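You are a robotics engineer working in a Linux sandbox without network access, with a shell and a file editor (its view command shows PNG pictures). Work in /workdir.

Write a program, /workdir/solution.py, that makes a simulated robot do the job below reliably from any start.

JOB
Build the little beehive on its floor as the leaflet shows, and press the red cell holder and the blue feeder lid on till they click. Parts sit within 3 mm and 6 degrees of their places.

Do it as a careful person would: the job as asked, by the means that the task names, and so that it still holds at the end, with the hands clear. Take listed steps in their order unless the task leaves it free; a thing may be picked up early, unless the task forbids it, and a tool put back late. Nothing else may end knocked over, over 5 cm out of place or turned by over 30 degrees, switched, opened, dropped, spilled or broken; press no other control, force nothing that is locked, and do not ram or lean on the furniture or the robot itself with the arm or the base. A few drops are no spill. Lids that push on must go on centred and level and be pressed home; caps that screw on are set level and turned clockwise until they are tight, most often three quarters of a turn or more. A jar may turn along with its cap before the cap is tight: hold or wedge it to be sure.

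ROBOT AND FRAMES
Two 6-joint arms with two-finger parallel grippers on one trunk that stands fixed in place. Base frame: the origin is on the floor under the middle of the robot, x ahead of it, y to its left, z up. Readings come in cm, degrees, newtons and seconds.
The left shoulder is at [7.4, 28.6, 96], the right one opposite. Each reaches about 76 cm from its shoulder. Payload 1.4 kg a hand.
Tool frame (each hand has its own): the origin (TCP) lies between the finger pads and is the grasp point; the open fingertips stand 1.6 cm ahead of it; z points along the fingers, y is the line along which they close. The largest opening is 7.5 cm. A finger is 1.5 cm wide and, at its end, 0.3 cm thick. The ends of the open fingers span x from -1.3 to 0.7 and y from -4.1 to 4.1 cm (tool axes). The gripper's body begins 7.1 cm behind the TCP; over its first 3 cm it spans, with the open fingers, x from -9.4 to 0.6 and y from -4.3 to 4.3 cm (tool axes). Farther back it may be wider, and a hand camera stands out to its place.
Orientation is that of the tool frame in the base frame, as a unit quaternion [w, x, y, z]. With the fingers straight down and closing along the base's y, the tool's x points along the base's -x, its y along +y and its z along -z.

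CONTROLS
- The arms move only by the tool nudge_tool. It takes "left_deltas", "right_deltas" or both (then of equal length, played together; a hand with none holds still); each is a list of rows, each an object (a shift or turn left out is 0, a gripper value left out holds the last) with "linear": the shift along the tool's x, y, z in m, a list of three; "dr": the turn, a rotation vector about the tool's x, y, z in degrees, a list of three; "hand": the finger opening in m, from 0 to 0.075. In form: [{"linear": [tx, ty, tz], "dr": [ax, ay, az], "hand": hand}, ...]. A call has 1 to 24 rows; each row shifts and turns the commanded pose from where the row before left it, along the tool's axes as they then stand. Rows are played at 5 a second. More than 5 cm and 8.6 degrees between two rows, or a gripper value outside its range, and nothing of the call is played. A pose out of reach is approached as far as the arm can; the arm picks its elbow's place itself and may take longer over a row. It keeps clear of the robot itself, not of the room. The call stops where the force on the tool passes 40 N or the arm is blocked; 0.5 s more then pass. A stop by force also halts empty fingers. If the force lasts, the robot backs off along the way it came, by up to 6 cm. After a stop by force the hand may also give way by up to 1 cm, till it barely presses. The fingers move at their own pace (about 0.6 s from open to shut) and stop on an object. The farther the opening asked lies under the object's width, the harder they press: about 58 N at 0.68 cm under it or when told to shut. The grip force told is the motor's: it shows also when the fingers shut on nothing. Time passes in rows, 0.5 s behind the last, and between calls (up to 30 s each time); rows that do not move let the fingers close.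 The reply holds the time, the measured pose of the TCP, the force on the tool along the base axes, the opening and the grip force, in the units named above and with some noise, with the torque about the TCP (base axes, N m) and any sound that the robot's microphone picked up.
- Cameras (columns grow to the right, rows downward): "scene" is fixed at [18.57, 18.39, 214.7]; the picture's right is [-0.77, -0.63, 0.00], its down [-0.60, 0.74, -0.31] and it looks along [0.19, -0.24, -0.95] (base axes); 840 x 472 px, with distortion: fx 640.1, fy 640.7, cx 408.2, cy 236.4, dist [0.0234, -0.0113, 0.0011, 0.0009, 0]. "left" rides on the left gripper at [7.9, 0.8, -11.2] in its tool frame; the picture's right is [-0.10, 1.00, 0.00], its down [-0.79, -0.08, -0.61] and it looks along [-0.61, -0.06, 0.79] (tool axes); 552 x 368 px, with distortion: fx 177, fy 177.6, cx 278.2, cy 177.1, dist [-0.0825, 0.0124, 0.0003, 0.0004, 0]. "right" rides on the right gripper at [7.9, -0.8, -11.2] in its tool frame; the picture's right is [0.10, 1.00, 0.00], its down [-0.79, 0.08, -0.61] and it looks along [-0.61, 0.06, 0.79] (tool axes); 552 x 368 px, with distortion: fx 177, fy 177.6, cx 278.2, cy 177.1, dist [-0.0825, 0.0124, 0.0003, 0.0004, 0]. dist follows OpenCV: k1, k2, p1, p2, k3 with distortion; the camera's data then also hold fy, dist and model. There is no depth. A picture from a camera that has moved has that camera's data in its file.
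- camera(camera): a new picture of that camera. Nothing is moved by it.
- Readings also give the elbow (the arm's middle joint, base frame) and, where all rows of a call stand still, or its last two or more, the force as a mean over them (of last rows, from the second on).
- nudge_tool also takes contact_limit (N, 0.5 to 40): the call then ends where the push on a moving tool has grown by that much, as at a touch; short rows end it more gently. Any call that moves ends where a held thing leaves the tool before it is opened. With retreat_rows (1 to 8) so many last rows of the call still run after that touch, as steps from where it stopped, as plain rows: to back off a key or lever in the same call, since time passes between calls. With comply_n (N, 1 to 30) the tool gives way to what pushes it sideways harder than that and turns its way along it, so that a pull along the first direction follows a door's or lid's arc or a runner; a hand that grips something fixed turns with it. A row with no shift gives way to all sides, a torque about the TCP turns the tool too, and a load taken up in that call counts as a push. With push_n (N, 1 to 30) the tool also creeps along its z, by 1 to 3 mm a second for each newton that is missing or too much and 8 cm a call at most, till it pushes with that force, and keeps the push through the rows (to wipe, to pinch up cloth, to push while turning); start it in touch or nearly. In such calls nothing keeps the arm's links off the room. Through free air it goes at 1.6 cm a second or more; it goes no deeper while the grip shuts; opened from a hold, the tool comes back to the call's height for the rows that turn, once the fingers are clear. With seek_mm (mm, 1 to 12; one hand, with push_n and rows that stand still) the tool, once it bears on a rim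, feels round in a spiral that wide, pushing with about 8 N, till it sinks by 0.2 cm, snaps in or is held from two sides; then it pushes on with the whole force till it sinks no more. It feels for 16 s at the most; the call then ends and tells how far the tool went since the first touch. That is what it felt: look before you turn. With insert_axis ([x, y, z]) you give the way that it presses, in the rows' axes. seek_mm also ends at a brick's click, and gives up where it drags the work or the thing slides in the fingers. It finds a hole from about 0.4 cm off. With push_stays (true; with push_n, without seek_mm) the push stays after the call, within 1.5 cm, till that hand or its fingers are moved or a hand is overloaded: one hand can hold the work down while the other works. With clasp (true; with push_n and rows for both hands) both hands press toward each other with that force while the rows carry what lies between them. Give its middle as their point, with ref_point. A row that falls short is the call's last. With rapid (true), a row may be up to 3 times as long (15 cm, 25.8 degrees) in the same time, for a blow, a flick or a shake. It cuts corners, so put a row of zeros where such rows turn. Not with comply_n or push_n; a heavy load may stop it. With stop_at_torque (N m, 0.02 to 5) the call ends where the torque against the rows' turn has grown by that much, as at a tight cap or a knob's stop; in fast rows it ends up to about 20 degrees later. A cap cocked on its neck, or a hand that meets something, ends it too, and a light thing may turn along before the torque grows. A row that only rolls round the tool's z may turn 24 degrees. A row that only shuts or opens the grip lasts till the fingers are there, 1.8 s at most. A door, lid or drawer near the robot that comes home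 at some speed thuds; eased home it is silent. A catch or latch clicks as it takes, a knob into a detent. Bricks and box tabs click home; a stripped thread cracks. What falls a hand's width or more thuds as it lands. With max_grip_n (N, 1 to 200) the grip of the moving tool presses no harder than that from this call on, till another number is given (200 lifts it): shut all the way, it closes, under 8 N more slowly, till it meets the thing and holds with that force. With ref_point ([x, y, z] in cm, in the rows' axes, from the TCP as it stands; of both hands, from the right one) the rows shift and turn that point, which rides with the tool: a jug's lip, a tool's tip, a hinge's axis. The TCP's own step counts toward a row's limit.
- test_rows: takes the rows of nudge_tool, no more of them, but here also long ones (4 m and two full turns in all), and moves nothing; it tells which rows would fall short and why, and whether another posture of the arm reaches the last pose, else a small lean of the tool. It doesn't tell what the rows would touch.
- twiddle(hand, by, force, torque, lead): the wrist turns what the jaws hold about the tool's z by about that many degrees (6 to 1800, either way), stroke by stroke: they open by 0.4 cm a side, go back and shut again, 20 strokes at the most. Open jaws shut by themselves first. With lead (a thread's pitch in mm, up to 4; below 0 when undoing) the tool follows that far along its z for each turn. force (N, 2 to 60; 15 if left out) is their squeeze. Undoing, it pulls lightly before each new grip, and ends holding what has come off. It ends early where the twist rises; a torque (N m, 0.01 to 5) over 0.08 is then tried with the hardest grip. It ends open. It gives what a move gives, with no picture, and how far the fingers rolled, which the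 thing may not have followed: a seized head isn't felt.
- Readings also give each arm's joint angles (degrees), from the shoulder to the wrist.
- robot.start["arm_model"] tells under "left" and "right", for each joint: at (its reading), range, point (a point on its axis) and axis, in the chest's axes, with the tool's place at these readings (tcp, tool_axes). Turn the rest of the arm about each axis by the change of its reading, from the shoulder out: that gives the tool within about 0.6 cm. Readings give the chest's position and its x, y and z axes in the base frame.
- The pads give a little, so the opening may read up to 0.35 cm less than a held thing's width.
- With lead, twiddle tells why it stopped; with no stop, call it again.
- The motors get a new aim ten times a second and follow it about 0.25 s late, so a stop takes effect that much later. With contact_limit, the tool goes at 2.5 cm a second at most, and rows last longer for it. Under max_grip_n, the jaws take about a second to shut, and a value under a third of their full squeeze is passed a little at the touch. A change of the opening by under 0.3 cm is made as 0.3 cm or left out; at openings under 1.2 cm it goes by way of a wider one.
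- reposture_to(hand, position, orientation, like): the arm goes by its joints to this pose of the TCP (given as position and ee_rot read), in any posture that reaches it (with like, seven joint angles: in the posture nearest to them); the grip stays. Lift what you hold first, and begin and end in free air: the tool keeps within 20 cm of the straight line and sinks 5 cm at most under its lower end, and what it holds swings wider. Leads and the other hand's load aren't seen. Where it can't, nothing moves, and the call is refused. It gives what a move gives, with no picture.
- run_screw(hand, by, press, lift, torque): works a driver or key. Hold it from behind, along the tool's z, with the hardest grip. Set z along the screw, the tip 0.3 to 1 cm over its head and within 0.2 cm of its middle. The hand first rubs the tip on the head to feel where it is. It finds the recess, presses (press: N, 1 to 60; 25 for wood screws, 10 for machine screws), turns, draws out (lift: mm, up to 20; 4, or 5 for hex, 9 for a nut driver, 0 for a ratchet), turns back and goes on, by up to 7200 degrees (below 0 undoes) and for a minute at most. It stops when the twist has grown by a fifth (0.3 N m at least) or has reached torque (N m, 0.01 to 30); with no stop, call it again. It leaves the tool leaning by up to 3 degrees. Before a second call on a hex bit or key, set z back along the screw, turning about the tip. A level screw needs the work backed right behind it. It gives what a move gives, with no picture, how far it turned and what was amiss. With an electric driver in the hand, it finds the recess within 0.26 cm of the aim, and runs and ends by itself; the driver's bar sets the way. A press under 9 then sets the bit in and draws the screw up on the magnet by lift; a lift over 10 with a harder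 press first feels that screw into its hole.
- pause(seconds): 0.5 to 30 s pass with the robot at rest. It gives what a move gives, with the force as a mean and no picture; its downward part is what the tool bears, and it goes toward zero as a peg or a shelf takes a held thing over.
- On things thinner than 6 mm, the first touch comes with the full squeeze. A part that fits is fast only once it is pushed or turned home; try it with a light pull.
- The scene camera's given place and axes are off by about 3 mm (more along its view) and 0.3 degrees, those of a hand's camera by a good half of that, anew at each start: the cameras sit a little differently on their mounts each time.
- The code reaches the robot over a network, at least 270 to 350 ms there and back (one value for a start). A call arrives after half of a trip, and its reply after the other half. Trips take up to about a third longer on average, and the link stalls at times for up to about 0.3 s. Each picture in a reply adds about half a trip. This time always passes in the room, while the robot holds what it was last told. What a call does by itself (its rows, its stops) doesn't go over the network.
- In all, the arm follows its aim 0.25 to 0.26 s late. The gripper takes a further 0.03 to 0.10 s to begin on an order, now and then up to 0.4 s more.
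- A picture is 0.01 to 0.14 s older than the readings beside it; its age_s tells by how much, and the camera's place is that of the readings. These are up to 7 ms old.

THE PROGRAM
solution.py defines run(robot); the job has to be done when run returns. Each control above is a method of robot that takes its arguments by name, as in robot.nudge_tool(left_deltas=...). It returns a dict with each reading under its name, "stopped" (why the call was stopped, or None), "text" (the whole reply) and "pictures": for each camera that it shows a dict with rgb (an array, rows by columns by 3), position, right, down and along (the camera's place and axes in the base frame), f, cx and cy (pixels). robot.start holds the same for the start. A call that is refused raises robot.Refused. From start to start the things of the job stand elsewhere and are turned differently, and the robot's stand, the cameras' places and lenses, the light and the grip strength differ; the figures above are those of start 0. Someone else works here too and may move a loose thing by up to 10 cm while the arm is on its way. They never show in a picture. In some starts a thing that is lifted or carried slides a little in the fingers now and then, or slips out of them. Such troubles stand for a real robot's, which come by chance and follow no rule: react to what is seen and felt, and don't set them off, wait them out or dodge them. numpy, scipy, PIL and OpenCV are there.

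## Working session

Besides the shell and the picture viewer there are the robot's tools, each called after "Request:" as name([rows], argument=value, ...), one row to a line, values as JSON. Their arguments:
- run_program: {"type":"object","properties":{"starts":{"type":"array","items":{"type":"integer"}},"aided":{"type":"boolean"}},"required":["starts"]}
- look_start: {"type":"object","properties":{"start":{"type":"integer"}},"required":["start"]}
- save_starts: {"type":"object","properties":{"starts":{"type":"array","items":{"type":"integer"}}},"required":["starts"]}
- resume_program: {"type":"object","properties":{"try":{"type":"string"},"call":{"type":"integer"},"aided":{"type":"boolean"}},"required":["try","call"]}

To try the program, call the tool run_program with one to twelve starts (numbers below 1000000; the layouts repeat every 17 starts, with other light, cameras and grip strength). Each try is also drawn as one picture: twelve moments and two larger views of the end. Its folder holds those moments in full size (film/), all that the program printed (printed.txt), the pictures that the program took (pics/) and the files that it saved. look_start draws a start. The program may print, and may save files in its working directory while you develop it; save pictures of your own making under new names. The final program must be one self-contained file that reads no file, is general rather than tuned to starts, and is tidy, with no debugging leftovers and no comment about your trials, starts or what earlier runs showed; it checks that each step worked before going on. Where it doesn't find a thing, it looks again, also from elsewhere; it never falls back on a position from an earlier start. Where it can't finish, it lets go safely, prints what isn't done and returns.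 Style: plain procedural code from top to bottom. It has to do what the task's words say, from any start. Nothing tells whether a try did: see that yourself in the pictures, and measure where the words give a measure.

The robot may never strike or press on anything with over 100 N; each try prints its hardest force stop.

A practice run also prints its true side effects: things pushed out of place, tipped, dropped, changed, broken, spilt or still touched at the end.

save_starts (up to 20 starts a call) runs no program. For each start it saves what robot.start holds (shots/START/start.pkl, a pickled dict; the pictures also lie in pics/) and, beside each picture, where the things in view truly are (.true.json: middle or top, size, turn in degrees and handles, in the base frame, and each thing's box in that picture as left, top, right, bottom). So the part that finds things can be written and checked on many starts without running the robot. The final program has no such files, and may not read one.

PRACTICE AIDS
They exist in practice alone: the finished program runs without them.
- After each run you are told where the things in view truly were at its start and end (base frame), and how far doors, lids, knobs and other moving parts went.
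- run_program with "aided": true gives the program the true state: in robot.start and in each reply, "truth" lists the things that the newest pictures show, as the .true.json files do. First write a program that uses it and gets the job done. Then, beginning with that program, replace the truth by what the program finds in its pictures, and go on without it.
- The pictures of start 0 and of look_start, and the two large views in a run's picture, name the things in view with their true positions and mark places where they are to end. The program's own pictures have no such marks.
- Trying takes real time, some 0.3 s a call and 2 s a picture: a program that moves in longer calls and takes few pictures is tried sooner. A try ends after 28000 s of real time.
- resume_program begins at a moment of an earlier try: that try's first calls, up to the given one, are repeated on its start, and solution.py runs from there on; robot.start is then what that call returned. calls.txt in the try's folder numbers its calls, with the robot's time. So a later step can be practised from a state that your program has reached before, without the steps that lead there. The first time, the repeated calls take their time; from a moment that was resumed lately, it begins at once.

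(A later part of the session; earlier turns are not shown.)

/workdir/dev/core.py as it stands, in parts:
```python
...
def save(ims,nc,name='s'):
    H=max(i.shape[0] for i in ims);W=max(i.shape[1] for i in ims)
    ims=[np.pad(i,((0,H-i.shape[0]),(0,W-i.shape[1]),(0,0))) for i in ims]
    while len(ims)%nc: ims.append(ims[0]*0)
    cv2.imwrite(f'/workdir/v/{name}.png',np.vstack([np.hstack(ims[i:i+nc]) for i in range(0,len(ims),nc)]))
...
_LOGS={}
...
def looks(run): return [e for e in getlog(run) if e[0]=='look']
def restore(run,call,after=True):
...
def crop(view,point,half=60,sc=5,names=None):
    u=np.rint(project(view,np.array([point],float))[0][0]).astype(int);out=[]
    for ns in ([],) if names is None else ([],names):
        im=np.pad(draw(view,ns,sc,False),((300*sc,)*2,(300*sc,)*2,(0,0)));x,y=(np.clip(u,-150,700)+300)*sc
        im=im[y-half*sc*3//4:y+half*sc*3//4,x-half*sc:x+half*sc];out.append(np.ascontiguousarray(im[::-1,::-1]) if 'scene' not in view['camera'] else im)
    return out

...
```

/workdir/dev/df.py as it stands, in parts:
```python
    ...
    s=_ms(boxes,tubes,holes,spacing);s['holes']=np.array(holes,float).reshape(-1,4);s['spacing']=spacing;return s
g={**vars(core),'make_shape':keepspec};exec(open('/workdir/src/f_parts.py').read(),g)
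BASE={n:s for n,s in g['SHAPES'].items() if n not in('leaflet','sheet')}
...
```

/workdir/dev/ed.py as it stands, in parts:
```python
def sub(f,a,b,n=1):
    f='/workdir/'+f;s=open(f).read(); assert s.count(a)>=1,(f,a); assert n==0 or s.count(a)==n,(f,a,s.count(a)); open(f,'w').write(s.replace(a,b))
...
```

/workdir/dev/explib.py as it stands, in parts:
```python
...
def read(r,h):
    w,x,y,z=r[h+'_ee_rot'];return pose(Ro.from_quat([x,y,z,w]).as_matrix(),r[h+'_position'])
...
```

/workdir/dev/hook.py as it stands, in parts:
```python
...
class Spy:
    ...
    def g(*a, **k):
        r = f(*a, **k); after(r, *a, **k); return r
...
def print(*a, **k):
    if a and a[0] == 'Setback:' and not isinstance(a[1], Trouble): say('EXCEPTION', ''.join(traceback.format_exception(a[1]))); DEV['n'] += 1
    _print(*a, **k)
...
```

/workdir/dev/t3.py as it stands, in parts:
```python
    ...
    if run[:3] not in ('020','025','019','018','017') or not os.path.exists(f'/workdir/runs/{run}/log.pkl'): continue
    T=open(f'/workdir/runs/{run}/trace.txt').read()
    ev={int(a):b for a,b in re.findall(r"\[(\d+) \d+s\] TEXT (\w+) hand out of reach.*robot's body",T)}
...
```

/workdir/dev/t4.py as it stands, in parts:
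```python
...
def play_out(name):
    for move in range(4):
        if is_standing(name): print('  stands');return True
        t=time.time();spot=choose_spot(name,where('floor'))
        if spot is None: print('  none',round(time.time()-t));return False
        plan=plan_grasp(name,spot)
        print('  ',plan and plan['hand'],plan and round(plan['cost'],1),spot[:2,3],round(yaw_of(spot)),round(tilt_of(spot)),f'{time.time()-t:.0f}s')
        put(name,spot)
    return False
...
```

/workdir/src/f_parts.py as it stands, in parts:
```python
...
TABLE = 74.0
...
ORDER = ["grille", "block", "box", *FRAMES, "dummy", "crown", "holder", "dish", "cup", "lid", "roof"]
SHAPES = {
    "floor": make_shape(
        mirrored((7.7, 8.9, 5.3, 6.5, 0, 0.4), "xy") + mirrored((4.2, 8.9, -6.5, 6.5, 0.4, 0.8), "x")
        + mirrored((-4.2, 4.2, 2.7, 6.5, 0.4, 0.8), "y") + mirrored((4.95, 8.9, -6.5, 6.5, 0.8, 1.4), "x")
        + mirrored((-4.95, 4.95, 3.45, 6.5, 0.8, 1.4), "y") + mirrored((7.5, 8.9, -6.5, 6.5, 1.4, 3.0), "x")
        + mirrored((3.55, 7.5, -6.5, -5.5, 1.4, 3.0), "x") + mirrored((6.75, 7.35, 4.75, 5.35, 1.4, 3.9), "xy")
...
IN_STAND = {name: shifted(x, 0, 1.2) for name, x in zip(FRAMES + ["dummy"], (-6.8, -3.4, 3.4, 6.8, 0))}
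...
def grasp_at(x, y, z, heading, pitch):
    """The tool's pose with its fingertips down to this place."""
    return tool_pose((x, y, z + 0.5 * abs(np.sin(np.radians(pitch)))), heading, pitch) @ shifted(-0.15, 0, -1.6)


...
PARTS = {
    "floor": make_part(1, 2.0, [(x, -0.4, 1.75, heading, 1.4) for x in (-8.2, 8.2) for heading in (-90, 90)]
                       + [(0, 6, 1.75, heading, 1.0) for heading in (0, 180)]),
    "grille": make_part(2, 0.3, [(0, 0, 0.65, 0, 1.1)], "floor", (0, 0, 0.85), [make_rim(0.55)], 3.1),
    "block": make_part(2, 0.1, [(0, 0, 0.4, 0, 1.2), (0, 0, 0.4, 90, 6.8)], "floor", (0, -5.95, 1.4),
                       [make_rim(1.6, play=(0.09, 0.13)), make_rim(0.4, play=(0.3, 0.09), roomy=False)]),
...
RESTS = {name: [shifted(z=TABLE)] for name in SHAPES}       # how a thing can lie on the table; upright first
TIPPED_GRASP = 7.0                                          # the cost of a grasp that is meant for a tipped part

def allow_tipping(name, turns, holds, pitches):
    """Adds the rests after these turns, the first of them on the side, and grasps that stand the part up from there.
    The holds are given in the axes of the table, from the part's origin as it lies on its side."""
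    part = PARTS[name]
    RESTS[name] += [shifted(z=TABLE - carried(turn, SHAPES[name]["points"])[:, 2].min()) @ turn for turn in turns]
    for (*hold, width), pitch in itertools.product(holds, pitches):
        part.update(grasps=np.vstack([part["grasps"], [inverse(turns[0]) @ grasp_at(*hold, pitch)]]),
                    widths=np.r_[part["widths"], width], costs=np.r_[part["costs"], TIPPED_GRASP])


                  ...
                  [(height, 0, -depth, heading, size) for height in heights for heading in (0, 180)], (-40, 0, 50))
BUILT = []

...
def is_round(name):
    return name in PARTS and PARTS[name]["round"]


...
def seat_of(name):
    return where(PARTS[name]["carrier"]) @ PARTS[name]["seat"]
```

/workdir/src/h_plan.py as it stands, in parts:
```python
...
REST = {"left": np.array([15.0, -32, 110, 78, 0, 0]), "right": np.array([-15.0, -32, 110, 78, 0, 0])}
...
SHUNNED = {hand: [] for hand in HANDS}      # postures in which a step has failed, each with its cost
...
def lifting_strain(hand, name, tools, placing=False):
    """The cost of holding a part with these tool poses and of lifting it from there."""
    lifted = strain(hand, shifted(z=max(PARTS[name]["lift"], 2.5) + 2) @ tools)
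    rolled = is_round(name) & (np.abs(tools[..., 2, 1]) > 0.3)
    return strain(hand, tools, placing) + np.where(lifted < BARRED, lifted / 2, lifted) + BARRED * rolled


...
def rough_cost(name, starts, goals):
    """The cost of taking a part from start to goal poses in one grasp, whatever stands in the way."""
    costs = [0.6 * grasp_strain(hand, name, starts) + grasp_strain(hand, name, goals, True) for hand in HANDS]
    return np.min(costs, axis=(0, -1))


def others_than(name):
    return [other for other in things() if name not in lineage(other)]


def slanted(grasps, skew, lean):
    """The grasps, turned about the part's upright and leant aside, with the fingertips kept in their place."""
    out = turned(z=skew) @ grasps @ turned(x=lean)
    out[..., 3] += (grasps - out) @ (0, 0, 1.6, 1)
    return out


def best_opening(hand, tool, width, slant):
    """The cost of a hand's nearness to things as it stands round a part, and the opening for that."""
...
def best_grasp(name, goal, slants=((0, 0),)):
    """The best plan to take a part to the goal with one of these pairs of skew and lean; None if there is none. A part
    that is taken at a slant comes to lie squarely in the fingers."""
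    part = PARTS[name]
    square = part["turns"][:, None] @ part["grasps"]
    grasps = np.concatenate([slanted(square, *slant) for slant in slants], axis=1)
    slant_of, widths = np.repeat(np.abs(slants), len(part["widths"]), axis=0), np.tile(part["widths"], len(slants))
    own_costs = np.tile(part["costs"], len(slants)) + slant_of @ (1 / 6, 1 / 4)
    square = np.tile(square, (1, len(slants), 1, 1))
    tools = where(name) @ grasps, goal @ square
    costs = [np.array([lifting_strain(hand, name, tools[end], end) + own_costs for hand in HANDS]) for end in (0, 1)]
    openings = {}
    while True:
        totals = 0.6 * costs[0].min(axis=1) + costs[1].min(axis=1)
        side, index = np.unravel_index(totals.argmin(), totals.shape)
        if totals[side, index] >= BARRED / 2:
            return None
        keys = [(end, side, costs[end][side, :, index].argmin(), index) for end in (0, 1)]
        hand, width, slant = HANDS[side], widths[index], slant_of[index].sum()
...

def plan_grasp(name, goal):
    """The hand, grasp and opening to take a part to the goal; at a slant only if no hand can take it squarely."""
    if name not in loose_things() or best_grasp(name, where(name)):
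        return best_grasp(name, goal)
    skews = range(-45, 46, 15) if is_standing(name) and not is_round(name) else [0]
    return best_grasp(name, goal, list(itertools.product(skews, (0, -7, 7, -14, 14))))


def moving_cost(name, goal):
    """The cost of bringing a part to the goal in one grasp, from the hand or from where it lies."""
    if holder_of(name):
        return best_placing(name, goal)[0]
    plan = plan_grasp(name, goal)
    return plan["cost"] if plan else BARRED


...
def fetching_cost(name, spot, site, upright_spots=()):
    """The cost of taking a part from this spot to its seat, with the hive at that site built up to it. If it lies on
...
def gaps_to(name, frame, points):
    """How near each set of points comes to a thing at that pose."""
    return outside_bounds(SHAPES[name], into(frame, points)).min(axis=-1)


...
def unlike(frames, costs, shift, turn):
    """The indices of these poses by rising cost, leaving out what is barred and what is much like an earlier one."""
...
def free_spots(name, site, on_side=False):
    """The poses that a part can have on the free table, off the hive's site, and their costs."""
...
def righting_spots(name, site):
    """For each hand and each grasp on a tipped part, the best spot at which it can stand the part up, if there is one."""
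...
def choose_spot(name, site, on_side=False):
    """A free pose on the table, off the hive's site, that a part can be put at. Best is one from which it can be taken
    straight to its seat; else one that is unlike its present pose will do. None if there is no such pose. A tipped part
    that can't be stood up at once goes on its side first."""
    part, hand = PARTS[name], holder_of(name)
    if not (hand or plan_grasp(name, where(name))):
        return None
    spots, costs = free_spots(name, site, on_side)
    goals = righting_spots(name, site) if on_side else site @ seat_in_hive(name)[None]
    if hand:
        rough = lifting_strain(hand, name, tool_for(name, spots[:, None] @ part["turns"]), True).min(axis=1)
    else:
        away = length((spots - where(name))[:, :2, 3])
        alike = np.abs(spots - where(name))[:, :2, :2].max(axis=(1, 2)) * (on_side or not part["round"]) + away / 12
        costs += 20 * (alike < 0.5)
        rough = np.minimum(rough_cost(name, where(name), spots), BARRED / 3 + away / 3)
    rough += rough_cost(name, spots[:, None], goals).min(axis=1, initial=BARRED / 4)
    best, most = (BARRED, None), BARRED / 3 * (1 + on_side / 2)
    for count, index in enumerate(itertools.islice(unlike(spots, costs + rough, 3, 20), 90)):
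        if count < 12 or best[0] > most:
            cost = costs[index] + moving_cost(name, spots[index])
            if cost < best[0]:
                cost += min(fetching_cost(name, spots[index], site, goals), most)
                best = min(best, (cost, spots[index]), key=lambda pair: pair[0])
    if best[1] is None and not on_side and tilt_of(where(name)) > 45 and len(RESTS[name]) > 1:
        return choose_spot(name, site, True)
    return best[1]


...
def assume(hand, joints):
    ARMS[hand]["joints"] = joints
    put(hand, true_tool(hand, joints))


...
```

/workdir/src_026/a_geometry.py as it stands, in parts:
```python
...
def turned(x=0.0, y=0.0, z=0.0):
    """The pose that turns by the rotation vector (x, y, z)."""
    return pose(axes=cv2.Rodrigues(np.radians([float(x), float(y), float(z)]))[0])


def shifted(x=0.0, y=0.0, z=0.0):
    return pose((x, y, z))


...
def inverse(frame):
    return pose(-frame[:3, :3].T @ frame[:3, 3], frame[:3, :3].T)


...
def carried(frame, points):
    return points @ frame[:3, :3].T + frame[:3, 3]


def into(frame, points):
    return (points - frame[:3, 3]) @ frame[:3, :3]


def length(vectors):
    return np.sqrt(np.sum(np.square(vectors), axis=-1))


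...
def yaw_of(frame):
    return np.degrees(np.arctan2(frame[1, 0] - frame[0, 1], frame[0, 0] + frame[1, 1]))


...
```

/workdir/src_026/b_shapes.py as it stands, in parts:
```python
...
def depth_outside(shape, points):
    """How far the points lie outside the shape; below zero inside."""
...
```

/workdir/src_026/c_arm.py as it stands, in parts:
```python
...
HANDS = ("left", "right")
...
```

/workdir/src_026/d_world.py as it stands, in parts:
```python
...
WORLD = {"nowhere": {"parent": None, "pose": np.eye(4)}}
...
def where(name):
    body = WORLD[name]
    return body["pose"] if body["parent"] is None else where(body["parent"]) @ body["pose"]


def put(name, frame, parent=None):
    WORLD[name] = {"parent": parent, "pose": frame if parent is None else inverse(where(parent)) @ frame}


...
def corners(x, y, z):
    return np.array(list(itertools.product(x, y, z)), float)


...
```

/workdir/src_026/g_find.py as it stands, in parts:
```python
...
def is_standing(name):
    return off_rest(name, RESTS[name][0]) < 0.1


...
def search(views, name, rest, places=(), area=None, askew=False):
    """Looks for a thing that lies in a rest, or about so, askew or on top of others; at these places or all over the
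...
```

```bash
cd /workdir/dev && export OMP_NUM_THREADS=1 OPENBLAS_NUM_THREADS=1 && cat > t5.py <<'E'
from core import *
run='026_start40';c=199
V,e=restore(run,c)
nxt=[x for x in looks(run) if x[1]>c][0];WORLD.update(copy.deepcopy(nxt[3][0]))
for h in HANDS: assume(h,REST[h])
name='block';site=where('floor')
spots,costs=free_spots(name,site,True);goals=righting_spots(name,site)
r1=rough_cost(name,where(name),spots);r2=rough_cost(name,spots[:,None],goals).min(axis=1)
print(len(spots),(r1<50).sum(),(r2<50).sum(),((r1<50)&(r2<50)).sum())
for i in itertools.islice(unlike(spots,costs+r1+r2,3,20),40):
    print(spots[i][:2,3],round(yaw_of(spots[i])),f'{costs[i]:.1f} {r1[i]:.1f} {r2[i]:.1f} | {moving_cost(name,spots[i]):.1f} {fetching_cost(name,spots[i],site,goals):.1f}')
E
python t5.py
```

```text
1354 483 589 94
[ 26. -36.] 90 2.1 12.3 11.6 | 100.0 100.0
[ 26. -32.] 90 2.2 12.3 11.6 | 100.0 100.0
[ 26. -28.] 90 2.2 12.3 11.6 | 100.0 100.0
[ 26. -22.] 90 2.2 12.3 11.6 | 100.0 100.0
[ 50. -40.] 180 2.4 12.0 11.8 | 12.9 100.0
[ 26. -18.] 90 2.4 12.3 11.6 | 100.0 100.0
[ 40. -16.] 0 2.5 12.0 11.9 | 12.9 100.0
[ 36. -16.] 0 2.5 12.0 12.1 | 12.9 100.0
[ 56. -12.] -135 1.6 13.8 11.6 | 100.0 100.0
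[ 40. -18.] 180 2.7 12.5 11.9 | 100.0 100.0
[ 36. -18.] 180 2.7 12.7 11.9 | 100.0 100.0
[48. 12.] 0 1.9 13.4 11.9 | 100.0 100.0
[ 32. -16.] 0 2.4 12.2 12.7 | 13.1 100.0
[ 56. -12.] 0 1.5 13.6 12.4 | 100.0 100.0
[ 32. -18.] 180 2.7 12.9 12.1 | 100.0 100.0
[56. -8.] -135 1.9 14.3 11.4 | 100.0 100.0
[52. 12.] 0 1.9 13.4 12.6 | 100.0 15.6
[46. 16.] 0 2.7 13.5 12.0 | 100.0 100.0
[56. -8.] 0 1.8 14.1 12.4 | 100.0 100.0
[ 56. -16.] 0 2.7 13.4 12.4 | 100.0 100.0
[54.  8.] 0 2.7 13.5 12.7 | 100.0 15.7
[ 56. -16.] -135 2.5 14.4 12.1 | 100.0 100.0
[ 60. -12.] -135 1.2 15.2 12.7 | 100.0 100.0
[56. -4.] 0 1.8 14.9 12.4 | 100.0 100.0
[56.  4.] 0 1.8 14.7 13.1 | 100.0 16.1
[56.  0.] 0 1.8 16.2 12.6 | 100.0 100.0
[56. -2.] 180 1.8 15.9 13.6 | 100.0 100.0
[44. 32.] 180 5.0 15.7 11.4 | 100.0 100.0
[30. 34.] 180 6.2 17.1 11.3 | 100.0 15.2
[48. 34.] 180 8.8 14.8 11.9 | 100.0 15.8
[ 64. -14.] -135 2.2 28.9 14.9 | 100.0 18.0
[30. 38.] 180 18.6 16.3 11.3 | 100.0 15.1
[30. 42.] 180 38.5 17.5 11.2 | 100.0 15.1
[ 56. -14.] 180 1.6 13.6 60.6 | 100.0 100.0
[ 56. -10.] 180 1.8 14.0 60.9 | 33.3 100.0
[56. 12.] 0 1.9 14.3 61.0 | 100.0 100.0
[56. -6.] 180 1.8 14.8 61.3 | 100.0 100.0
[46. 14.] 45 2.7 13.0 62.7 | 100.0 100.0
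[54.  0.] 45 2.3 12.5 64.7 | 100.0 100.0
[54.  4.] 45 2.3 12.5 65.6 | 100.0 100.0
```

```bash
cd /workdir/dev && export OMP_NUM_THREADS=1 OPENBLAS_NUM_THREADS=1 && sed -i 's/c=199/c=230/' t5.py && python t5.py | awk 'NR==1 || $(NF)<99 || $(NF-1)<99' && cat >> t5.py <<'E'
print('---')
sp=shifted(60,0,0)@turned(z=-45-yaw_of(RESTS[name][1]))@RESTS[name][1]
print(sp.round(2),moving_cost(name,sp),fetching_cost(name,sp,site,goals),rough_cost(name,where(name),sp),rough_cost(name,sp,goals))
print(length((spots-sp)[:,:3].reshape(-1,12)).min())
E
python t5.py | sed -n '/---/,$p'
```

```text
1346 562 587 69
[ 40. -16.] 0 2.5 12.2 11.9 | 14.0 100.0
[52. 12.] 0 1.9 12.3 12.6 | 100.0 15.6
[ 36. -16.] 0 2.5 12.4 12.1 | 14.0 100.0
[ 50. -40.] 180 2.4 13.2 11.8 | 14.0 100.0
[ 32. -16.] 0 2.5 12.8 12.7 | 14.2 100.0
[56.  4.] 0 1.8 13.6 13.0 | 100.0 16.0
[30. 30.] 180 2.3 15.1 11.4 | 100.0 15.2
[56. -4.] 180 1.8 13.0 14.5 | 100.0 17.5
[56.  8.] 0 1.8 13.2 15.0 | 100.0 18.0
[ 54. -14.] 0 2.7 17.9 12.0 | 18.8 100.0
[48. 34.] 180 8.8 14.0 11.9 | 100.0 15.7
[30. 36.] 180 11.4 15.7 11.3 | 100.0 15.1
[30. 40.] 180 27.7 15.9 11.2 | 100.0 15.1
---
[[ 0.71  0.   -0.71 60.  ]
 [-0.71  0.   -0.71  0.  ]
 [-0.    1.    0.   74.6 ]
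 [ 0.    0.    0.    1.  ]] 100.0 14.695814277837597 167.52849708533682 [61.82 63.37 61.82 11.67 62.09 11.67]
3.510833468576701e-16
```

```bash
cd /workdir/dev && export OMP_NUM_THREADS=1 OPENBLAS_NUM_THREADS=1 && cat > t6.py <<'E'
from core import *
import core,re
name=sys.argv[1].replace('_',' ');restn=int(sys.argv[2]);N=int(sys.argv[3])
rng=np.random.default_rng(1)
def play_out(name):
    out=[]
    for move in range(5):
        if is_standing(name): return move
        spot=choose_spot(name,where('floor'))
        if spot is None: return f'none{move}'
        if not plan_grasp(name,spot): return f'noplan{move}'
        put(name,spot)
    return 'loop'
res=[];t=time.time()
for run in ['026_start40','026_start33','026_start49','026_start31','026_start36','026_start38','026_start42','026_start43']:
    T=open(f'/workdir/runs/{run}/trace.txt').read()
    m=re.search(r'\[(\d+) \d+s\] === build_in '+ORDER[ORDER.index(name)-1],T)
    if not m: continue
    V,e=restore(run,int(m[1])+1);row=[]
    for h in HANDS: assume(h,REST[h]);SHUNNED[h].clear()
    W=dict(WORLD)
    for k in range(N):
        WORLD.update(W)
        while True:
            a,b=where(name)[:2,3],seat_of(name)[:2,3];p=a+(b-a)*rng.uniform()+rng.normal(size=2)*5
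            f=shifted(*p)@turned(z=rng.uniform(0,360))@RESTS[name][restn]
            pts=carried(f,SHAPES[name]['points'])
            if p[0]>23 and min(depth_outside(SHAPES[o],into(where(o),pts)).min() for o in others_than(name))>0.3 and min(gaps_to(o,where(o),pts) for o in others_than(name))>0.3: break
        put(name,f);row.append(play_out(name))
    print(run,row,flush=True);res+=row;core._LOGS.clear()
print(name,restn,'ok',sum(isinstance(r,int) for r in res),'of',len(res),'mean',np.mean([r for r in res if isinstance(r,int)]),f'{time.time()-t:.0f}s')
E
(timeout 560 python t6.py block 1 4 > /tmp/a1.txt 2>&1 &) ; timeout 560 python t6.py dummy 1 4 > /tmp/a2.txt 2>&1; sleep 5; cat /tmp/a1.txt /tmp/a2.txt
```

```text
026_start33 ['none0', 'none0', 'none0', 'none0']
026_start49 ['none0', 1, 'none0', 'none0']
026_start31 ['none0', 1, 'none0', 'none0']
026_start36 ['none0', 'none0', 1, 2]
026_start38 [1, 1, 'none0', 'none0']
026_start42 ['none0', 1, 'none0', 'loop']
026_start43 ['none0', 'none0', 'none0', 1]
dummy 1 ok 8 of 28 mean 1.125 37s
```

```bash
cd /workdir/dev && sleep 100; cat /tmp/a1.txt; grep "TROUBLE\|thud\|STOPPED\|=== \|find dummy\|swing" ../runs/026_start36/trace.txt | awk '/pick dummy/{f=1} f' | cut -c1-160 | head -40
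```

```text
026_start40 ['loop', 'loop', 'loop', 'loop']
026_start33 ['none0', 'loop', 'none0', 'loop']
026_start49 [1, 1, 2, 2]
026_start31 [2, 2, 'none0', 2]
026_start36 [2, 2, 2, 'none0']
[469 943s] === pick dummy None
[471 948s] STOPPED nudge_tool stopped in row 7 (right hand): the held thing left the tool; the commanded pose is now the measured one
[472 949s] TROUBLE the dummy slipped out of the fingers
[481 960s] find dummy 3 0.40 None [ 30.83 -28.34  74.92] -1 tilt 3
[488 983s] find dummy 2 0.35 nowhere [ 30.83 -28.34  74.92] -1 tilt 3
[488 983s] TROUBLE the dummy isn't where it was expected
[498 1004s] find dummy 3 0.31 nowhere [ 30.83 -28.34  74.92] -1 tilt 3
[505 1021s] find dummy 3 0.33 nowhere [ 30.83 -28.34  74.92] -1 tilt 3
[512 1038s] find dummy 3 0.43 None [ 41.59 -31.87  74.  ] 145 tilt 0
[518 1057s] find dummy 2 0.33 nowhere [ 41.59 -31.87  74.  ] 145 tilt 0
[518 1057s] TROUBLE the dummy isn't where it was expected
[527 1074s] find dummy 3 0.39 None [ 30.53 -30.53  75.1 ] -0 tilt 3
[533 1095s] find dummy 2 0.27 nowhere [ 30.53 -30.53  75.1 ] -0 tilt 3
[533 1095s] TROUBLE the dummy isn't where it was expected
[542 1112s] find dummy 3 0.33 nowhere [ 30.53 -30.53  75.1 ] -0 tilt 3
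[549 1128s] find dummy 3 0.34 nowhere [ 30.53 -30.53  75.1 ] -0 tilt 3
[556 1142s] find dummy 3 0.38 None [ 40.51 -31.65  74.  ] 146 tilt 0
[562 1162s] find dummy 2 0.27 nowhere [ 40.51 -31.65  74.  ] 146 tilt 0
[562 1162s] TROUBLE the dummy isn't where it was expected
[572 1180s] find dummy 3 0.35 nowhere [ 40.51 -31.65  74.  ] 146 tilt 0
[579 1198s] find dummy 3 0.41 None [53.15 24.4  74.79] 17 tilt 37
[585 1218s] find dummy 2 0.13 nowhere [53.15 24.4  74.79] 17 tilt 37
[585 1218s] TROUBLE the dummy isn't where it was expected
[595 1238s] find dummy 3 0.24 nowhere [53.15 24.4  74.79] 17 tilt 37
[602 1253s] find dummy 3 0.36 nowhere [53.15 24.4  74.79] 17 tilt 37
[609 1267s] find dummy 3 0.40 None [ 38.72 -29.28  74.  ] 101 tilt 0
[615 1285s] find dummy 2 0.40 None [ 28.94 -35.51  76.13] 144 tilt 10
[625 1311s] TROUBLE the fingers missed the dummy
[634 1324s] find dummy 3 0.63 None [ 33.04 -35.55  74.57] 7 tilt 88
[641 1346s] find dummy 2 0.46 None [ 32.78 -35.27  75.12] 5 tilt 86
[651 1372s] === pick dummy None
[668 1415s] === set_down dummy None
[676 1431s] find dummy 2 1.02 None [ 56.18 -34.49  74.  ] 45 tilt 0
[691 1467s] === pick dummy None
[710 1502s] === pass_rim dummy None
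[724 1527s] === pass_rim dummy None
[731 1540s] === build_in dummy None
[743 1567s] === pick crown None
[779 1632s] === pass_rim crown None
[785 1643s] === build_in crown None
```

```bash
cd /workdir/dev && export OMP_NUM_THREADS=1 OPENBLAS_NUM_THREADS=1 && cat > t1.py <<'E'
from core import *
run='026_start36';ims=[]
for c in (469,481,488,533,615,641):
    V,e=restore(run,c)
    th=e[7]['things'] if isinstance(e[7],dict) else e[7]
    d=[t for t in th if 'dummy' in t['name'] or 'stand' in t['name']];print(c,[(t['name'],t['centre'],t['yaw'],t.get('tilt')) for t in d],where('stand')[:3,3])
    if c in (481,488,615):
        for v in V[-2:]: ims+=crop(v,(37,-29,78),80,2)
save(ims,3)
E
python t1.py; cat /tmp/a1.txt
```

```text
469 [('dummy board', [39.4, -28.5, 88.6], -90.0, 1), ('frame stand', [39.5, -28.6, 78.1], -90.0, 0)] [ 39.01 -28.93  74.  ]
481 [('dummy board', [39.3, -28.7, 82.8], -91.0, 34), ('frame stand', [39.5, -28.6, 78.1], -90.0, 0)] [ 39.01 -28.93  74.  ]
488 [('dummy board', [39.3, -28.7, 82.8], -91.0, 34), ('frame stand', [39.5, -28.6, 78.1], -90.0, 0)] [ 39.04 -28.98  74.  ]
533 [('dummy board', [39.3, -28.7, 82.8], -91.0, 34), ('frame stand', [39.5, -28.6, 78.1], -90.0, 0)] [ 38.97 -28.96  74.  ]
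615 [('dummy board', [39.3, -28.7, 82.8], -91.0, 34), ('frame stand', [39.5, -28.6, 78.1], -90.0, 0)] [ 39.01 -28.95  74.  ]
641 [('dummy board', [37.1, -34.7, 75.3], -173.0, 87), ('frame stand', [37.4, -28.5, 78.1], -95.0, 0)] [ 36.81 -28.87  74.  ]
026_start40 ['loop', 'loop', 'loop', 'loop']
026_start33 ['none0', 'loop', 'none0', 'loop']
026_start49 [1, 1, 2, 2]
026_start31 [2, 2, 'none0', 2]
026_start36 [2, 2, 2, 'none0']
```

View /workdir/v/s.png

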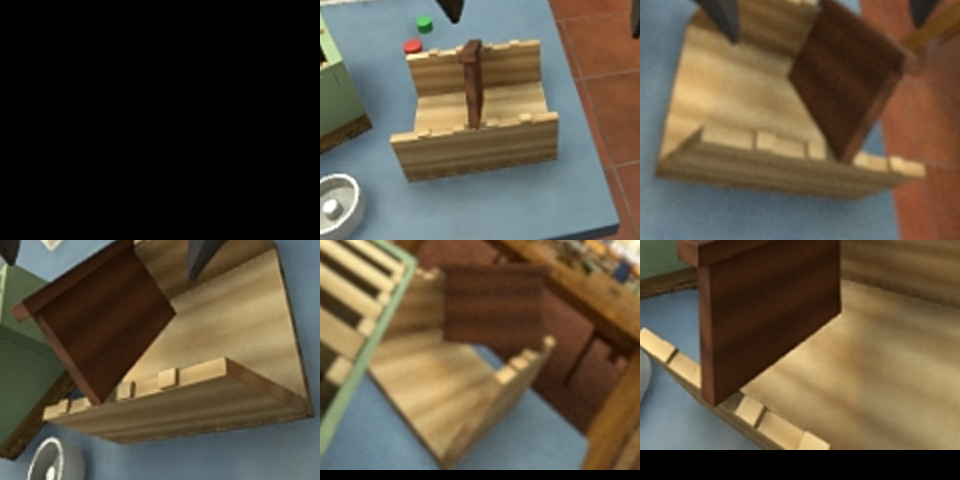

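```bash
cd /workdir && python - <<'E'
import re,glob,os
for f in sorted(glob.glob('runs/0[012][0-9]_*/trace.txt')):
    T=open(f).read()
    if f[5:8]<'010': continue
    ev=re.findall(r'\[(\d+) (\d+)s\] STOPPED nudge_tool stopped in row (\d+) \((\w+) hand\): the held thing left',T)
    out=[]
    for c,t,row,h in ev:
        before=T[:T.index(f'[{c} {t}s] STOPPED')];p=re.findall(r'\[(\d+) (\d+)s\] === pick (.*) None',before);g=re.findall(r'\[(\d+) (\d+)s\] grip '+h+' 0 ',before)
        name=re.findall(r'TROUBLE the (.*) slipped',T[len(before):])
        out.append(f"{name[0] if name else '?'} pick#{len(g) and len(re.findall(r'grip [a-z]+ 0 ',before))} +{int(c)-int(g[-1][0])}calls +{int(t)-int(g[-1][1])}s row{row}")
    n=len(re.findall('=== build_in',T))
    if out: print(f[5:-10],n,out)
print(len(glob.glob('runs/01[0-9]_*/trace.txt'))+len(glob.glob('runs/02[0-9]_*/trace.txt')))
E
cat /tmp/a1.txt
```

```text
012_start13 1 ['frame 1 pick#4 +3calls +7s row9']
012_start6 5 ['crown pick#7 +6calls +12s row7']
014_start11 7 ['frame 2 pick#10 +2calls +4s row7']
014_start3 12 ['crown pick#16 +1calls +2s row7']
015_start1 2 ['holder pick#3 +2calls +4s row8']
016_start11 8 ['grille pick#1 +5calls +14s row7']
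017_start35 12 ['holder pick#3 +4calls +8s row8', 'frame 4 pick#12 +1calls +2s row6']
017_start39 13 ['frame 1 pick#9 +1calls +2s row5', 'frame 4 pick#13 +1calls +3s row6', 'crown pick#16 +1calls +2s row9', 'roof pick#22 +4calls +9s row12']
017_start45 13 ['roof pick#20 +76calls +183s row13']
020_start19 14 ['cup pick#4 +1calls +2s row8']
026_start33 14 ['box pick#8 +4calls +7s row8']
026_start36 14 ['dummy pick#13 +7calls +15s row7']
026_start40 1 ['block pick#6 +7calls +17s row1']
79
026_start40 ['loop', 'loop', 'loop', 'loop']
026_start33 ['none0', 'loop', 'none0', 'loop']
026_start49 [1, 1, 2, 2]
026_start31 [2, 2, 'none0', 2]
026_start36 [2, 2, 2, 'none0']
```

```bash
cd /workdir/dev && export OMP_NUM_THREADS=1 OPENBLAS_NUM_THREADS=1 && cat > t7.py <<'E'
from core import *
import core,re
name=sys.argv[1].replace('_',' ');N=int(sys.argv[2])
rng=np.random.default_rng(1);P=PARTS[name];rest=RESTS[name][1];turn=shifted(z=-rest[2,3])@rest
if name=='block': H=[(0.78,y,-0.15,hd,1.55,p) for y in (-2.2,2.2) for hd in (-90,90) for p in (0,30)]
else: H=[(7.15,s*5.75,-0.35,f*s*90,0.9,p) for s in (-1,1) for f in (1,-1) for p in (-25,0,25,45)]
G=np.array([inverse(turn)@grasp_at(*h[:4],h[5]) for h in H]);own=P['grasps'][P['costs']==7]
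ok=[];base=[]
for run in ['026_start40','026_start33','026_start49','026_start31','026_start36','026_start38','026_start42','026_start43']:
    T=open(f'/workdir/runs/{run}/trace.txt').read()
    m=re.search(r'\[(\d+) \d+s\] === build_in '+ORDER[ORDER.index(name)-1],T)
    if not m: continue
    V,e=restore(run,int(m[1])+1)
    for h in HANDS: assume(h,REST[h])
    W=dict(WORLD)
    for k in range(N):
        WORLD.update(W)
        while True:
            a,b=where(name)[:2,3],seat_of(name)[:2,3];p=a+(b-a)*rng.uniform()**2+rng.normal(size=2)*5
            f=shifted(*p)@turned(z=rng.uniform(0,360))@rest
            pts=carried(f,SHAPES[name]['points'])
            if p[0]>23 and min(gaps_to(o,where(o),pts) for o in others_than(name))>0.3: break
        put(name,f);row=[]
        for g,hh in zip(G,H):
            t=f@g;s=min(lifting_strain(h,name,t) for h in HANDS)
            row.append(0 if s>50 else 1 if min(best_opening(h,t,hh[4],0)[0] for h in HANDS)>50 else 2)
        ok.append(row);base.append(bool(plan_grasp(name,f)))
    core._LOGS.clear()
ok=np.array(ok);base=np.array(base)
for i,h in enumerate(H): print(h,'strain-ok',(ok[:,i]>0).mean().round(2),'ok',(ok[:,i]>1).mean().round(2))
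print('base',base.mean(),'with',(base|(ok>1).any(axis=1)).mean())
E
(python t7.py block 8 > /tmp/a1.txt 2>&1 &) ; python t7.py frame_3 8 > /tmp/a2.txt 2>&1; sleep 5; cat /tmp/a1.txt /tmp/a2.txt
```

```text
(0.78, -2.2, -0.15, -90, 1.55, 0) strain-ok 0.5 ok 0.23
(0.78, -2.2, -0.15, -90, 1.55, 30) strain-ok 0.58 ok 0.36
(0.78, -2.2, -0.15, 90, 1.55, 0) strain-ok 0.59 ok 0.31
(0.78, -2.2, -0.15, 90, 1.55, 30) strain-ok 0.52 ok 0.25
(0.78, 2.2, -0.15, -90, 1.55, 0) strain-ok 0.52 ok 0.33
(0.78, 2.2, -0.15, -90, 1.55, 30) strain-ok 0.52 ok 0.31
(0.78, 2.2, -0.15, 90, 1.55, 0) strain-ok 0.5 ok 0.27
(0.78, 2.2, -0.15, 90, 1.55, 30) strain-ok 0.56 ok 0.31
base 0.53125 with 0.78125
(7.15, -5.75, -0.35, -90, 0.9, -25) strain-ok 0.32 ok 0.14
(7.15, -5.75, -0.35, -90, 0.9, 0) strain-ok 0.39 ok 0.25
(7.15, -5.75, -0.35, -90, 0.9, 25) strain-ok 0.41 ok 0.0
(7.15, -5.75, -0.35, -90, 0.9, 45) strain-ok 0.32 ok 0.0
(7.15, -5.75, -0.35, 90, 0.9, -25) strain-ok 0.36 ok 0.0
(7.15, -5.75, -0.35, 90, 0.9, 0) strain-ok 0.32 ok 0.0
(7.15, -5.75, -0.35, 90, 0.9, 25) strain-ok 0.36 ok 0.18
(7.15, -5.75, -0.35, 90, 0.9, 45) strain-ok 0.39 ok 0.14
(7.15, 5.75, -0.35, 90, 0.9, -25) strain-ok 0.29 ok 0.12
(7.15, 5.75, -0.35, 90, 0.9, 0) strain-ok 0.39 ok 0.27
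(7.15, 5.75, -0.35, 90, 0.9, 25) strain-ok 0.38 ok 0.0
(7.15, 5.75, -0.35, 90, 0.9, 45) strain-ok 0.43 ok 0.0
(7.15, 5.75, -0.35, -90, 0.9, -25) strain-ok 0.32 ok 0.0
(7.15, 5.75, -0.35, -90, 0.9, 0) strain-ok 0.3 ok 0.0
(7.15, 5.75, -0.35, -90, 0.9, 25) strain-ok 0.25 ok 0.09
(7.15, 5.75, -0.35, -90, 0.9, 45) strain-ok 0.29 ok 0.04
base 0.48214285714285715 with 0.5357142857142857
```

```bash
cd /workdir && python - <<'E'
import sys;sys.path.insert(0,'dev')
from ed import *
s=open('src/f_parts.py').read()
a=s.index('def allow_tipping');b=s.index('BUILT = []')
s=s[:a]+'''def allow_tipping(name, turns, holds):
    """Adds the rests after these turns, the first of them on the side, and grasps for the part as it lies there. The
    holds are (x, y, z, heading, pitch, width) in the axes of the table, from the part's origin."""
    part = PARTS[name]
    RESTS[name] += [shifted(z=TABLE - carried(turn, SHAPES[name]["points"])[:, 2].min()) @ turn for turn in turns]
    for *hold, width in holds:
        part.update(grasps=np.vstack([part["grasps"], [inverse(turns[0]) @ grasp_at(*hold)]]),
                    widths=np.r_[part["widths"], width], costs=np.r_[part["costs"], TIPPED_GRASP])


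def holds_across(height, depth, width):
    """Holds that shut across a tipped part at this height, so that it can be stood up by pitching the hand."""
    return [(height, 0, -depth, heading, pitch, width) for heading in (0, 180) for pitch in (-40, 0, 50)]


for thin in IN_STAND:
    allow_tipping(thin, [turned(y=88)],
                  [(7.15, side * 5.75, -0.35, side * 90, pitch, 0.9) for side in (-1, 1) for pitch in (0, -25)])
allow_tipping("block", [turned(y=90) @ turned(z=90), turned(y=180)],
              holds_across(0.7, 0.15, 6.8) + holds_across(1.0, 0.15, 6.8)
              + [(0.78, y, -0.15, heading, pitch, 1.55) for y, heading, pitch in corners((-2, 2), (-90, 90), (0, 30))])
allow_tipping("holder", [turned(y=90), turned(y=180)], holds_across(1.2, 0.6, 2.8))
allow_tipping("dish", [turned(y=90), turned(y=180)], holds_across(1.6, 0.8, 6.0))
allow_tipping("cup", [turned(y=90)], holds_across(0.98, 0.55, 2.5))
'''+s[b:]
open('src/f_parts.py','w').write(s)
sub('src/h_plan.py','''def slanted(grasps, skew, lean):
    """The grasps, turned about the part's upright and leant aside, with the fingertips kept in their place."""
    out = turned(z=skew) @ grasps @ turned(x=lean)
''','''def slanted(grasps, up, skew, lean):
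    """The grasps, turned about the way up and leant aside, with the fingertips kept in their place."""
    out = turned(*up * skew) @ grasps @ turned(x=lean)
''')
sub('src/h_plan.py','slanted(square, *slant)','slanted(square, where(name)[2, :3], *slant)')
sub('src/h_plan.py','''    skews = range(-45, 46, 15) if is_standing(name) and not is_round(name) else [0]
''','''    skews = [0] if is_standing(name) and is_round(name) else range(-45, 46, 15)
''')
E
grep -n "^def turned" -A4 src/a_geometry.py; grep -n "^def corners" src/*.py; grep -n "^def yaw_of" -A8 src/a_geometry.py
```

```text
26:def turned(x=0.0, y=0.0, z=0.0):
27-    """The pose that turns by the rotation vector (x, y, z)."""
28-    return pose(axes=cv2.Rodrigues(np.radians([float(x), float(y), float(z)]))[0])
29-
30-
src/d_world.py:53:def corners(x, y, z):
66:def yaw_of(frame):
67-    return np.degrees(np.arctan2(frame[1, 0] - frame[0, 1], frame[0, 0] + frame[1, 1]))
68-
69-
70-def tilt_of(frame):
71-    return np.degrees(np.arccos(np.clip(frame[2, 2], -1, 1)))
72-
73-
74-def wrapped(angle, period=360.0):
```

```bash
cd /workdir/dev && export OMP_NUM_THREADS=1 OPENBLAS_NUM_THREADS=1 && sed -i 's/p=a+(b-a)\*rng.uniform()+rng.normal(size=2)\*5/p=a+(b-a)*rng.uniform()**3+rng.normal(size=2)*4/' t6.py && (timeout 1500 python t6.py block 1 3 > /tmp/a1.txt 2>&1 &) ; (timeout 1500 bash -c "python t6.py holder 1 3; python t6.py cup 1 3; python t6.py frame_3 1 3" > /tmp/a2.txt 2>&1 &); sleep 500; cat /tmp/a1.txt /tmp/a2.txt
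```

```text
026_start40 [2, 2, 2]
026_start33 [2, 'none0', 2]
026_start49 [2, 2, 2]
026_start31 ['none0', 2, 'none0']
026_start36 [2, 2, 2]
026_start38 [1, 2, 2]
026_start42 ['loop', 'loop', 3]
026_start43 [2, 'none0', 1]
block 1 ok 18 of 24 mean 1.9444444444444444 125s
026_start33 ['none0', 2, 2]
026_start49 [1, 1, 2]
026_start31 ['none0', 2, 'none0']
026_start36 [2, 1, 1]
026_start38 [2, 2, 2]
026_start42 [2, 2, 2]
026_start43 [2, 'none0', 'none0']
holder 1 ok 16 of 21 mean 1.75 179s
026_start33 ['none0', 'none0', 'none0']
026_start49 ['none0', 'none0', 'none0']
026_start31 [2, 'none0', 2]
026_start36 [2, 2, 2]
026_start38 ['none0', 1, 2]
026_start42 ['none0', 2, 'none0']
026_start43 [2, 2, 2]
cup 1 ok 11 of 21 mean 1.9090909090909092 163s
026_start33 ['none0', 2, 'none0']
026_start49 [1, 1, 'none0']
026_start31 ['none0', 1, 1]
026_start36 [1, 1, 'none0']
026_start38 ['none0', 'none0', 2]
026_start42 ['none0', 1, 1]
026_start43 ['none0', 'none0', 'none0']
frame 3 1 ok 10 of 21 mean 1.2 30s
```

```bash
cd /workdir/dev && pgrep -af t6.py; export OMP_NUM_THREADS=1 OPENBLAS_NUM_THREADS=1 && cat > t7.py <<'E'
from core import *
import core,re
name=sys.argv[1].replace('_',' ');N=int(sys.argv[2])
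rng=np.random.default_rng(1);P=PARTS[name];rest=RESTS[name][1];tot=[]
for run in ['026_start33','026_start49','026_start31','026_start36','026_start38','026_start42','026_start43']:
    T=open(f'/workdir/runs/{run}/trace.txt').read()
    m=re.search(r'\[(\d+) \d+s\] === build_in '+ORDER[ORDER.index(name)-1],T)
    V,e=restore(run,int(m[1])+1)
    for h in HANDS: assume(h,REST[h])
    W=dict(WORLD)
    for k in range(N):
        WORLD.update(W)
        while True:
            a,b=where(name)[:2,3],seat_of(name)[:2,3];p=a+(b-a)*rng.uniform()**3+rng.normal(size=2)*4
            f=shifted(*p)@turned(z=rng.uniform(0,360))@rest
            pts=carried(f,SHAPES[name]['points'])
            if p[0]>23 and min(gaps_to(o,where(o),pts) for o in others_than(name))>0.3: break
        put(name,f);g=min((gaps_to(o,where(o),pts),o) for o in others_than(name));pl=plan_grasp(name,f);tot.append(bool(pl))
        if not pl: print(run[4:],p.round(),'gap',round(float(g[0]),1),g[1])
    core._LOGS.clear()
print(name,np.mean(tot))
E
(python t7.py cup 4 > /tmp/a1.txt 2>&1 &) ; python t7.py frame_3 4 > /tmp/a2.txt 2>&1; sleep 20; cat /tmp/a1.txt /tmp/a2.txt
```

```text
start33 [ 34. -34.] gap 2.4 stand
start33 [ 34. -29.] gap 2.1 stand
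start33 [ 32. -34.] gap 5.1 stand
start49 [ 58. -10.] gap 3.1 floor
start49 [ 43. -16.] gap 3.1 floor
start49 [ 50. -17.] gap 2.3 floor
start49 [ 50. -15.] gap 1.0 floor
start31 [61.  0.] gap 4.6 sheet
start31 [58.  5.] gap 6.9 roof
start31 [61. -2.] gap 5.4 sheet
start36 [ 63. -22.] gap 7.4 sheet
start36 [ 61. -16.] gap 8.6 sheet
start36 [ 59. -16.] gap 8.3 floor
start38 [50.  2.] gap 1.9 floor
start38 [46.  1.] gap 2.6 floor
start38 [44.  2.] gap 2.5 floor
start42 [ 52. -19.] gap 0.6 stand
start42 [ 60. -30.] gap 8.3 stand
start42 [ 55. -36.] gap 4.7 stand
start43 [ 39. -18.] gap 1.7 floor
cup 0.2857142857142857
start33 [ 49. -20.] gap 0.7 floor
start33 [ 45. -44.] gap 3.8 stand
start33 [ 46. -42.] gap 1.8 holder
start49 [ 53. -29.] gap 2.1 stand
start31 [ 24. -27.] gap 1.0 stand
start31 [ 48. -20.] gap 5.8 floor
start36 [ 28. -30.] gap 1.2 stand
start38 [ 29. -28.] gap 0.4 stand
start38 [ 28. -36.] gap 1.0 stand
start38 [ 27. -37.] gap 0.3 stand
start42 [ 47. -45.] gap 0.7 stand
start43 [ 31. -24.] gap 0.4 stand
start43 [ 52. -21.] gap 4.9 stand
start43 [ 51. -22.] gap 1.5 stand
start43 [ 25. -19.] gap 5.0 floor
frame 3 0.4642857142857143
```

```bash
cd /workdir && python - <<'E'
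import sys;sys.path.insert(0,'dev')
from ed import *
sub('src/h_plan.py','''    """The best plan to take a part to the goal with one of these pairs of skew and lean; None if there is none. A part
    that is taken at a slant comes to lie squarely in the fingers."""''','''    """The best plan to take a part, to the goal if one is given, with one of these pairs of skew and lean; None if
    there is none. A part that is taken at a slant comes to lie squarely in the fingers."""''')
sub('src/h_plan.py','''    tools = where(name) @ grasps, goal @ square
''','''    tools = where(name) @ grasps, where(name) @ grasps if goal is None else goal @ square
''')
sub('src/h_plan.py','''def plan_grasp(name, goal):''','''def plan_grasp(name, goal=None):''')
sub('src/h_plan.py','''or best_grasp(name, where(name)):''','''or best_grasp(name, None):''')
sub('src/h_plan.py','''    if not (hand or plan_grasp(name, where(name))):''','''    if not (hand or plan_grasp(name)):''')
E
cd dev; export OMP_NUM_THREADS=1 OPENBLAS_NUM_THREADS=1; sed -i 's/pl=plan_grasp(name,f)/pl=plan_grasp(name)/' t7.py; (python t7.py cup 4 > /tmp/a1.txt 2>&1 &) ; python t7.py frame_3 4 > /tmp/a2.txt 2>&1; sleep 30; cat /tmp/a1.txt /tmp/a2.txt
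```

```text
start49 [ 58. -10.] gap 3.1 floor
start38 [50.  2.] gap 1.9 floor
start43 [ 39. -18.] gap 1.7 floor
cup 0.8928571428571429
start43 [ 31. -24.] gap 0.4 stand
start43 [ 51. -22.] gap 1.5 stand
start43 [ 25. -19.] gap 5.0 floor
frame 3 0.8928571428571429
```

```bash
cd /workdir/dev && export OMP_NUM_THREADS=1 OPENBLAS_NUM_THREADS=1 && (timeout 2500 bash -c "python t6.py block 1 3; python t6.py frame_3 1 3" > /tmp/a1.txt 2>&1 &) ; (timeout 2500 bash -c "python t6.py cup 1 3; python t6.py holder 1 3" > /tmp/a2.txt 2>&1 &); sed -n 1,147p ../src/e_fit.py | sed -n '60,147p'
```

```text
    """For each edge point: how its pixel moves across the edge, and the picture's edges within reach of it."""
    world = np.vstack([carried(where(name), points) for name, (points, _) in edges.items()])
    along = np.vstack([along @ where(name)[:3, :3].T for name, (_, along) in edges.items()])
    pixels = project(view, world)[0]
    motion = np.stack([project(view, world + 0.01 * axis)[0] - pixels for axis in np.eye(3)], axis=-1) / 0.01
    tangent = unit(np.einsum("nij,nj->ni", motion, along))
    normal = tangent[:, ::-1] * (1, -1)
    offsets = np.arange(-reach - 1, reach + 1.1, PROFILE_STEP)
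    across = pixels[:, None] + offsets[:, None] * normal[:, None]
    profile = sum(colours_at(view["soft"], across + shift * tangent[:, None]) for shift in (-1.2, 0, 1.2)) / 3
    slope = length(profile[:, 2:] - profile[:, :-2]) / (2 * PROFILE_STEP)
    before, middle, after = slope[:, :-2], slope[:, 1:-1], slope[:, 2:]
    contrast = middle / (length(profile[:, 2:-2]) + 50)
    quality = np.where((middle > before) & (middle >= after) & (contrast > 0.015), contrast / (contrast + 0.06), 0)
    exact = offsets[2:-2] + PROFILE_STEP * (after - before) / np.maximum(4 * middle - 2 * before - 2 * after, 1e-6)
    best = np.argsort(-quality, axis=1)[:, :max(3, int(reach * 0.6))]
    return {"camera": view["camera"], "world": world, "push": np.einsum("ni,nij->nj", normal, motion),
            "owner": np.concatenate([[name] * len(points) for name, (points, _) in edges.items()]),
            "offset": np.take_along_axis(exact, best, 1), "quality": np.take_along_axis(quality, best, 1)}


def edge_rates(found, name):
    """How far each edge point moves across its edge, in pixels, for each unit of a step of this body."""
    frame = where(name)
    moved = [owner for owner in set(found["owner"]) if name in lineage(owner)]
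    sign = np.isin(found["owner"], moved).astype(float) - (name in lineage(found["camera"]))
    push = found["push"] @ frame[:3, :3] * sign[:, None]
    return np.c_[push, np.radians(np.cross(into(frame, found["world"]), push))]


def nearest_edges(offset, quality, expected, gate):
    """For expected offsets, with any number of leading axes: the likeliest edge's offset and its weight."""
    weight = quality / (1 + ((offset - expected[..., None]) / gate) ** 2) ** 2
    best = weight.argmax(axis=-1)[..., None]
    return np.take_along_axis(offset + 0 * weight, best, -1)[..., 0], np.take_along_axis(weight, best, -1)[..., 0]


def lock_on(views, names, body, spread, tries=150):
    """Moves one body to the best of many local fits, begun at random within its spread."""
    edges = [(view, visible_edges(view, names)) for view in views]
    edges = [(view, seen) for view, seen in edges if seen]
    rates = [edge_rates(measure_edges(view, seen, 2), body) * spread for view, seen in edges]
    if not edges or np.count_nonzero(length(np.vstack(rates))) < 12:
        return
    rates = np.vstack(rates)
    used = RANDOM.permutation(np.flatnonzero(length(rates)))[:400]
    reach = int(np.clip(2.5 * np.percentile(length(rates[used]), 80) + 3, 5, 30))
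    found = [measure_edges(view, seen, reach) for view, seen in edges]
    offset, quality = (np.vstack([part[key] for part in found])[used] for key in ("offset", "quality"))
    rates = rates[used]
    grid = np.arange(-reach - 6, reach + 6.1, 0.25)
    squares = (rates[:, :, None] * rates[:, None]).reshape(-1, 36)
    steps = RANDOM.normal(size=(tries, 6)) * np.linspace(0, 1.4, tries)[:, None] ** 0.5
    for gate in (4.0, 2.5, 1.5):
        targets, weights = nearest_edges(offset, quality, grid[:, None] + 0 * offset[:, 0], gate)
        for _ in range(4):
            cells = np.clip(np.rint((steps @ rates.T - grid[0]) / 0.25), 0, len(grid) - 1).astype(int)
            target, weight = (np.take_along_axis(table, cells, 0) for table in (targets, weights))
            normal = (weight @ squares).reshape(-1, 6, 6) + np.eye(6) * gate ** 2
            steps = np.linalg.solve(normal, ((weight * target) @ rates)[..., None])[..., 0]
    best = np.argmax(weight.sum(axis=1) - (0.3 + len(used) / 300) * np.sum(steps ** 2, axis=1))
    WORLD[body]["pose"] = WORLD[body]["pose"] @ stepped(steps[best] * spread)


def refine(views, names, spreads, expected):
    """Fits all bodies in spreads together, each held toward its expected pose. Returns for each name how many edge
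    points should show and what share of them does."""
    bodies = list(spreads)
    scale = np.concatenate([spreads[body] for body in bodies])
    for gates in ((2.0, 1.5, 1.2), (1.2, 1.0, 1.0, 1.0)):
        edges = [(view, visible_edges(view, names)) for view in views]
        found = [measure_edges(view, seen, 4) for view, seen in edges if seen]
        if not found:
            return {name: (0, 0.0) for name in names}
        rates = np.vstack([np.hstack([edge_rates(part, body) for body in bodies]) for part in found]) * scale
        offset, quality = (np.vstack([part[key] for part in found]) for key in ("offset", "quality"))
        strayed = np.concatenate([step_between(expected[body], WORLD[body]["pose"]) for body in bodies]) / scale
        step = np.zeros(len(scale))
        for gate in gates:
            target, weight = nearest_edges(offset, quality, rates @ step, gate)
            weighted = rates.T * weight / EDGE_NOISE ** 2
            step = np.linalg.solve(weighted @ rates + np.eye(len(scale)), weighted @ target - strayed)
        for body, change in zip(bodies, (step * scale).reshape(-1, 6)):
            WORLD[body]["pose"] = WORLD[body]["pose"] @ stepped(change)
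    owner = np.concatenate([part["owner"] for part in found])
    matched = ((np.abs(offset - (rates @ step)[:, None]) < 0.8) & (quality > 0)).any(axis=1)
    return {name: (np.sum(owner == name), matched[owner == name].sum() / max(1, np.sum(owner == name)))
            for name in names}
```

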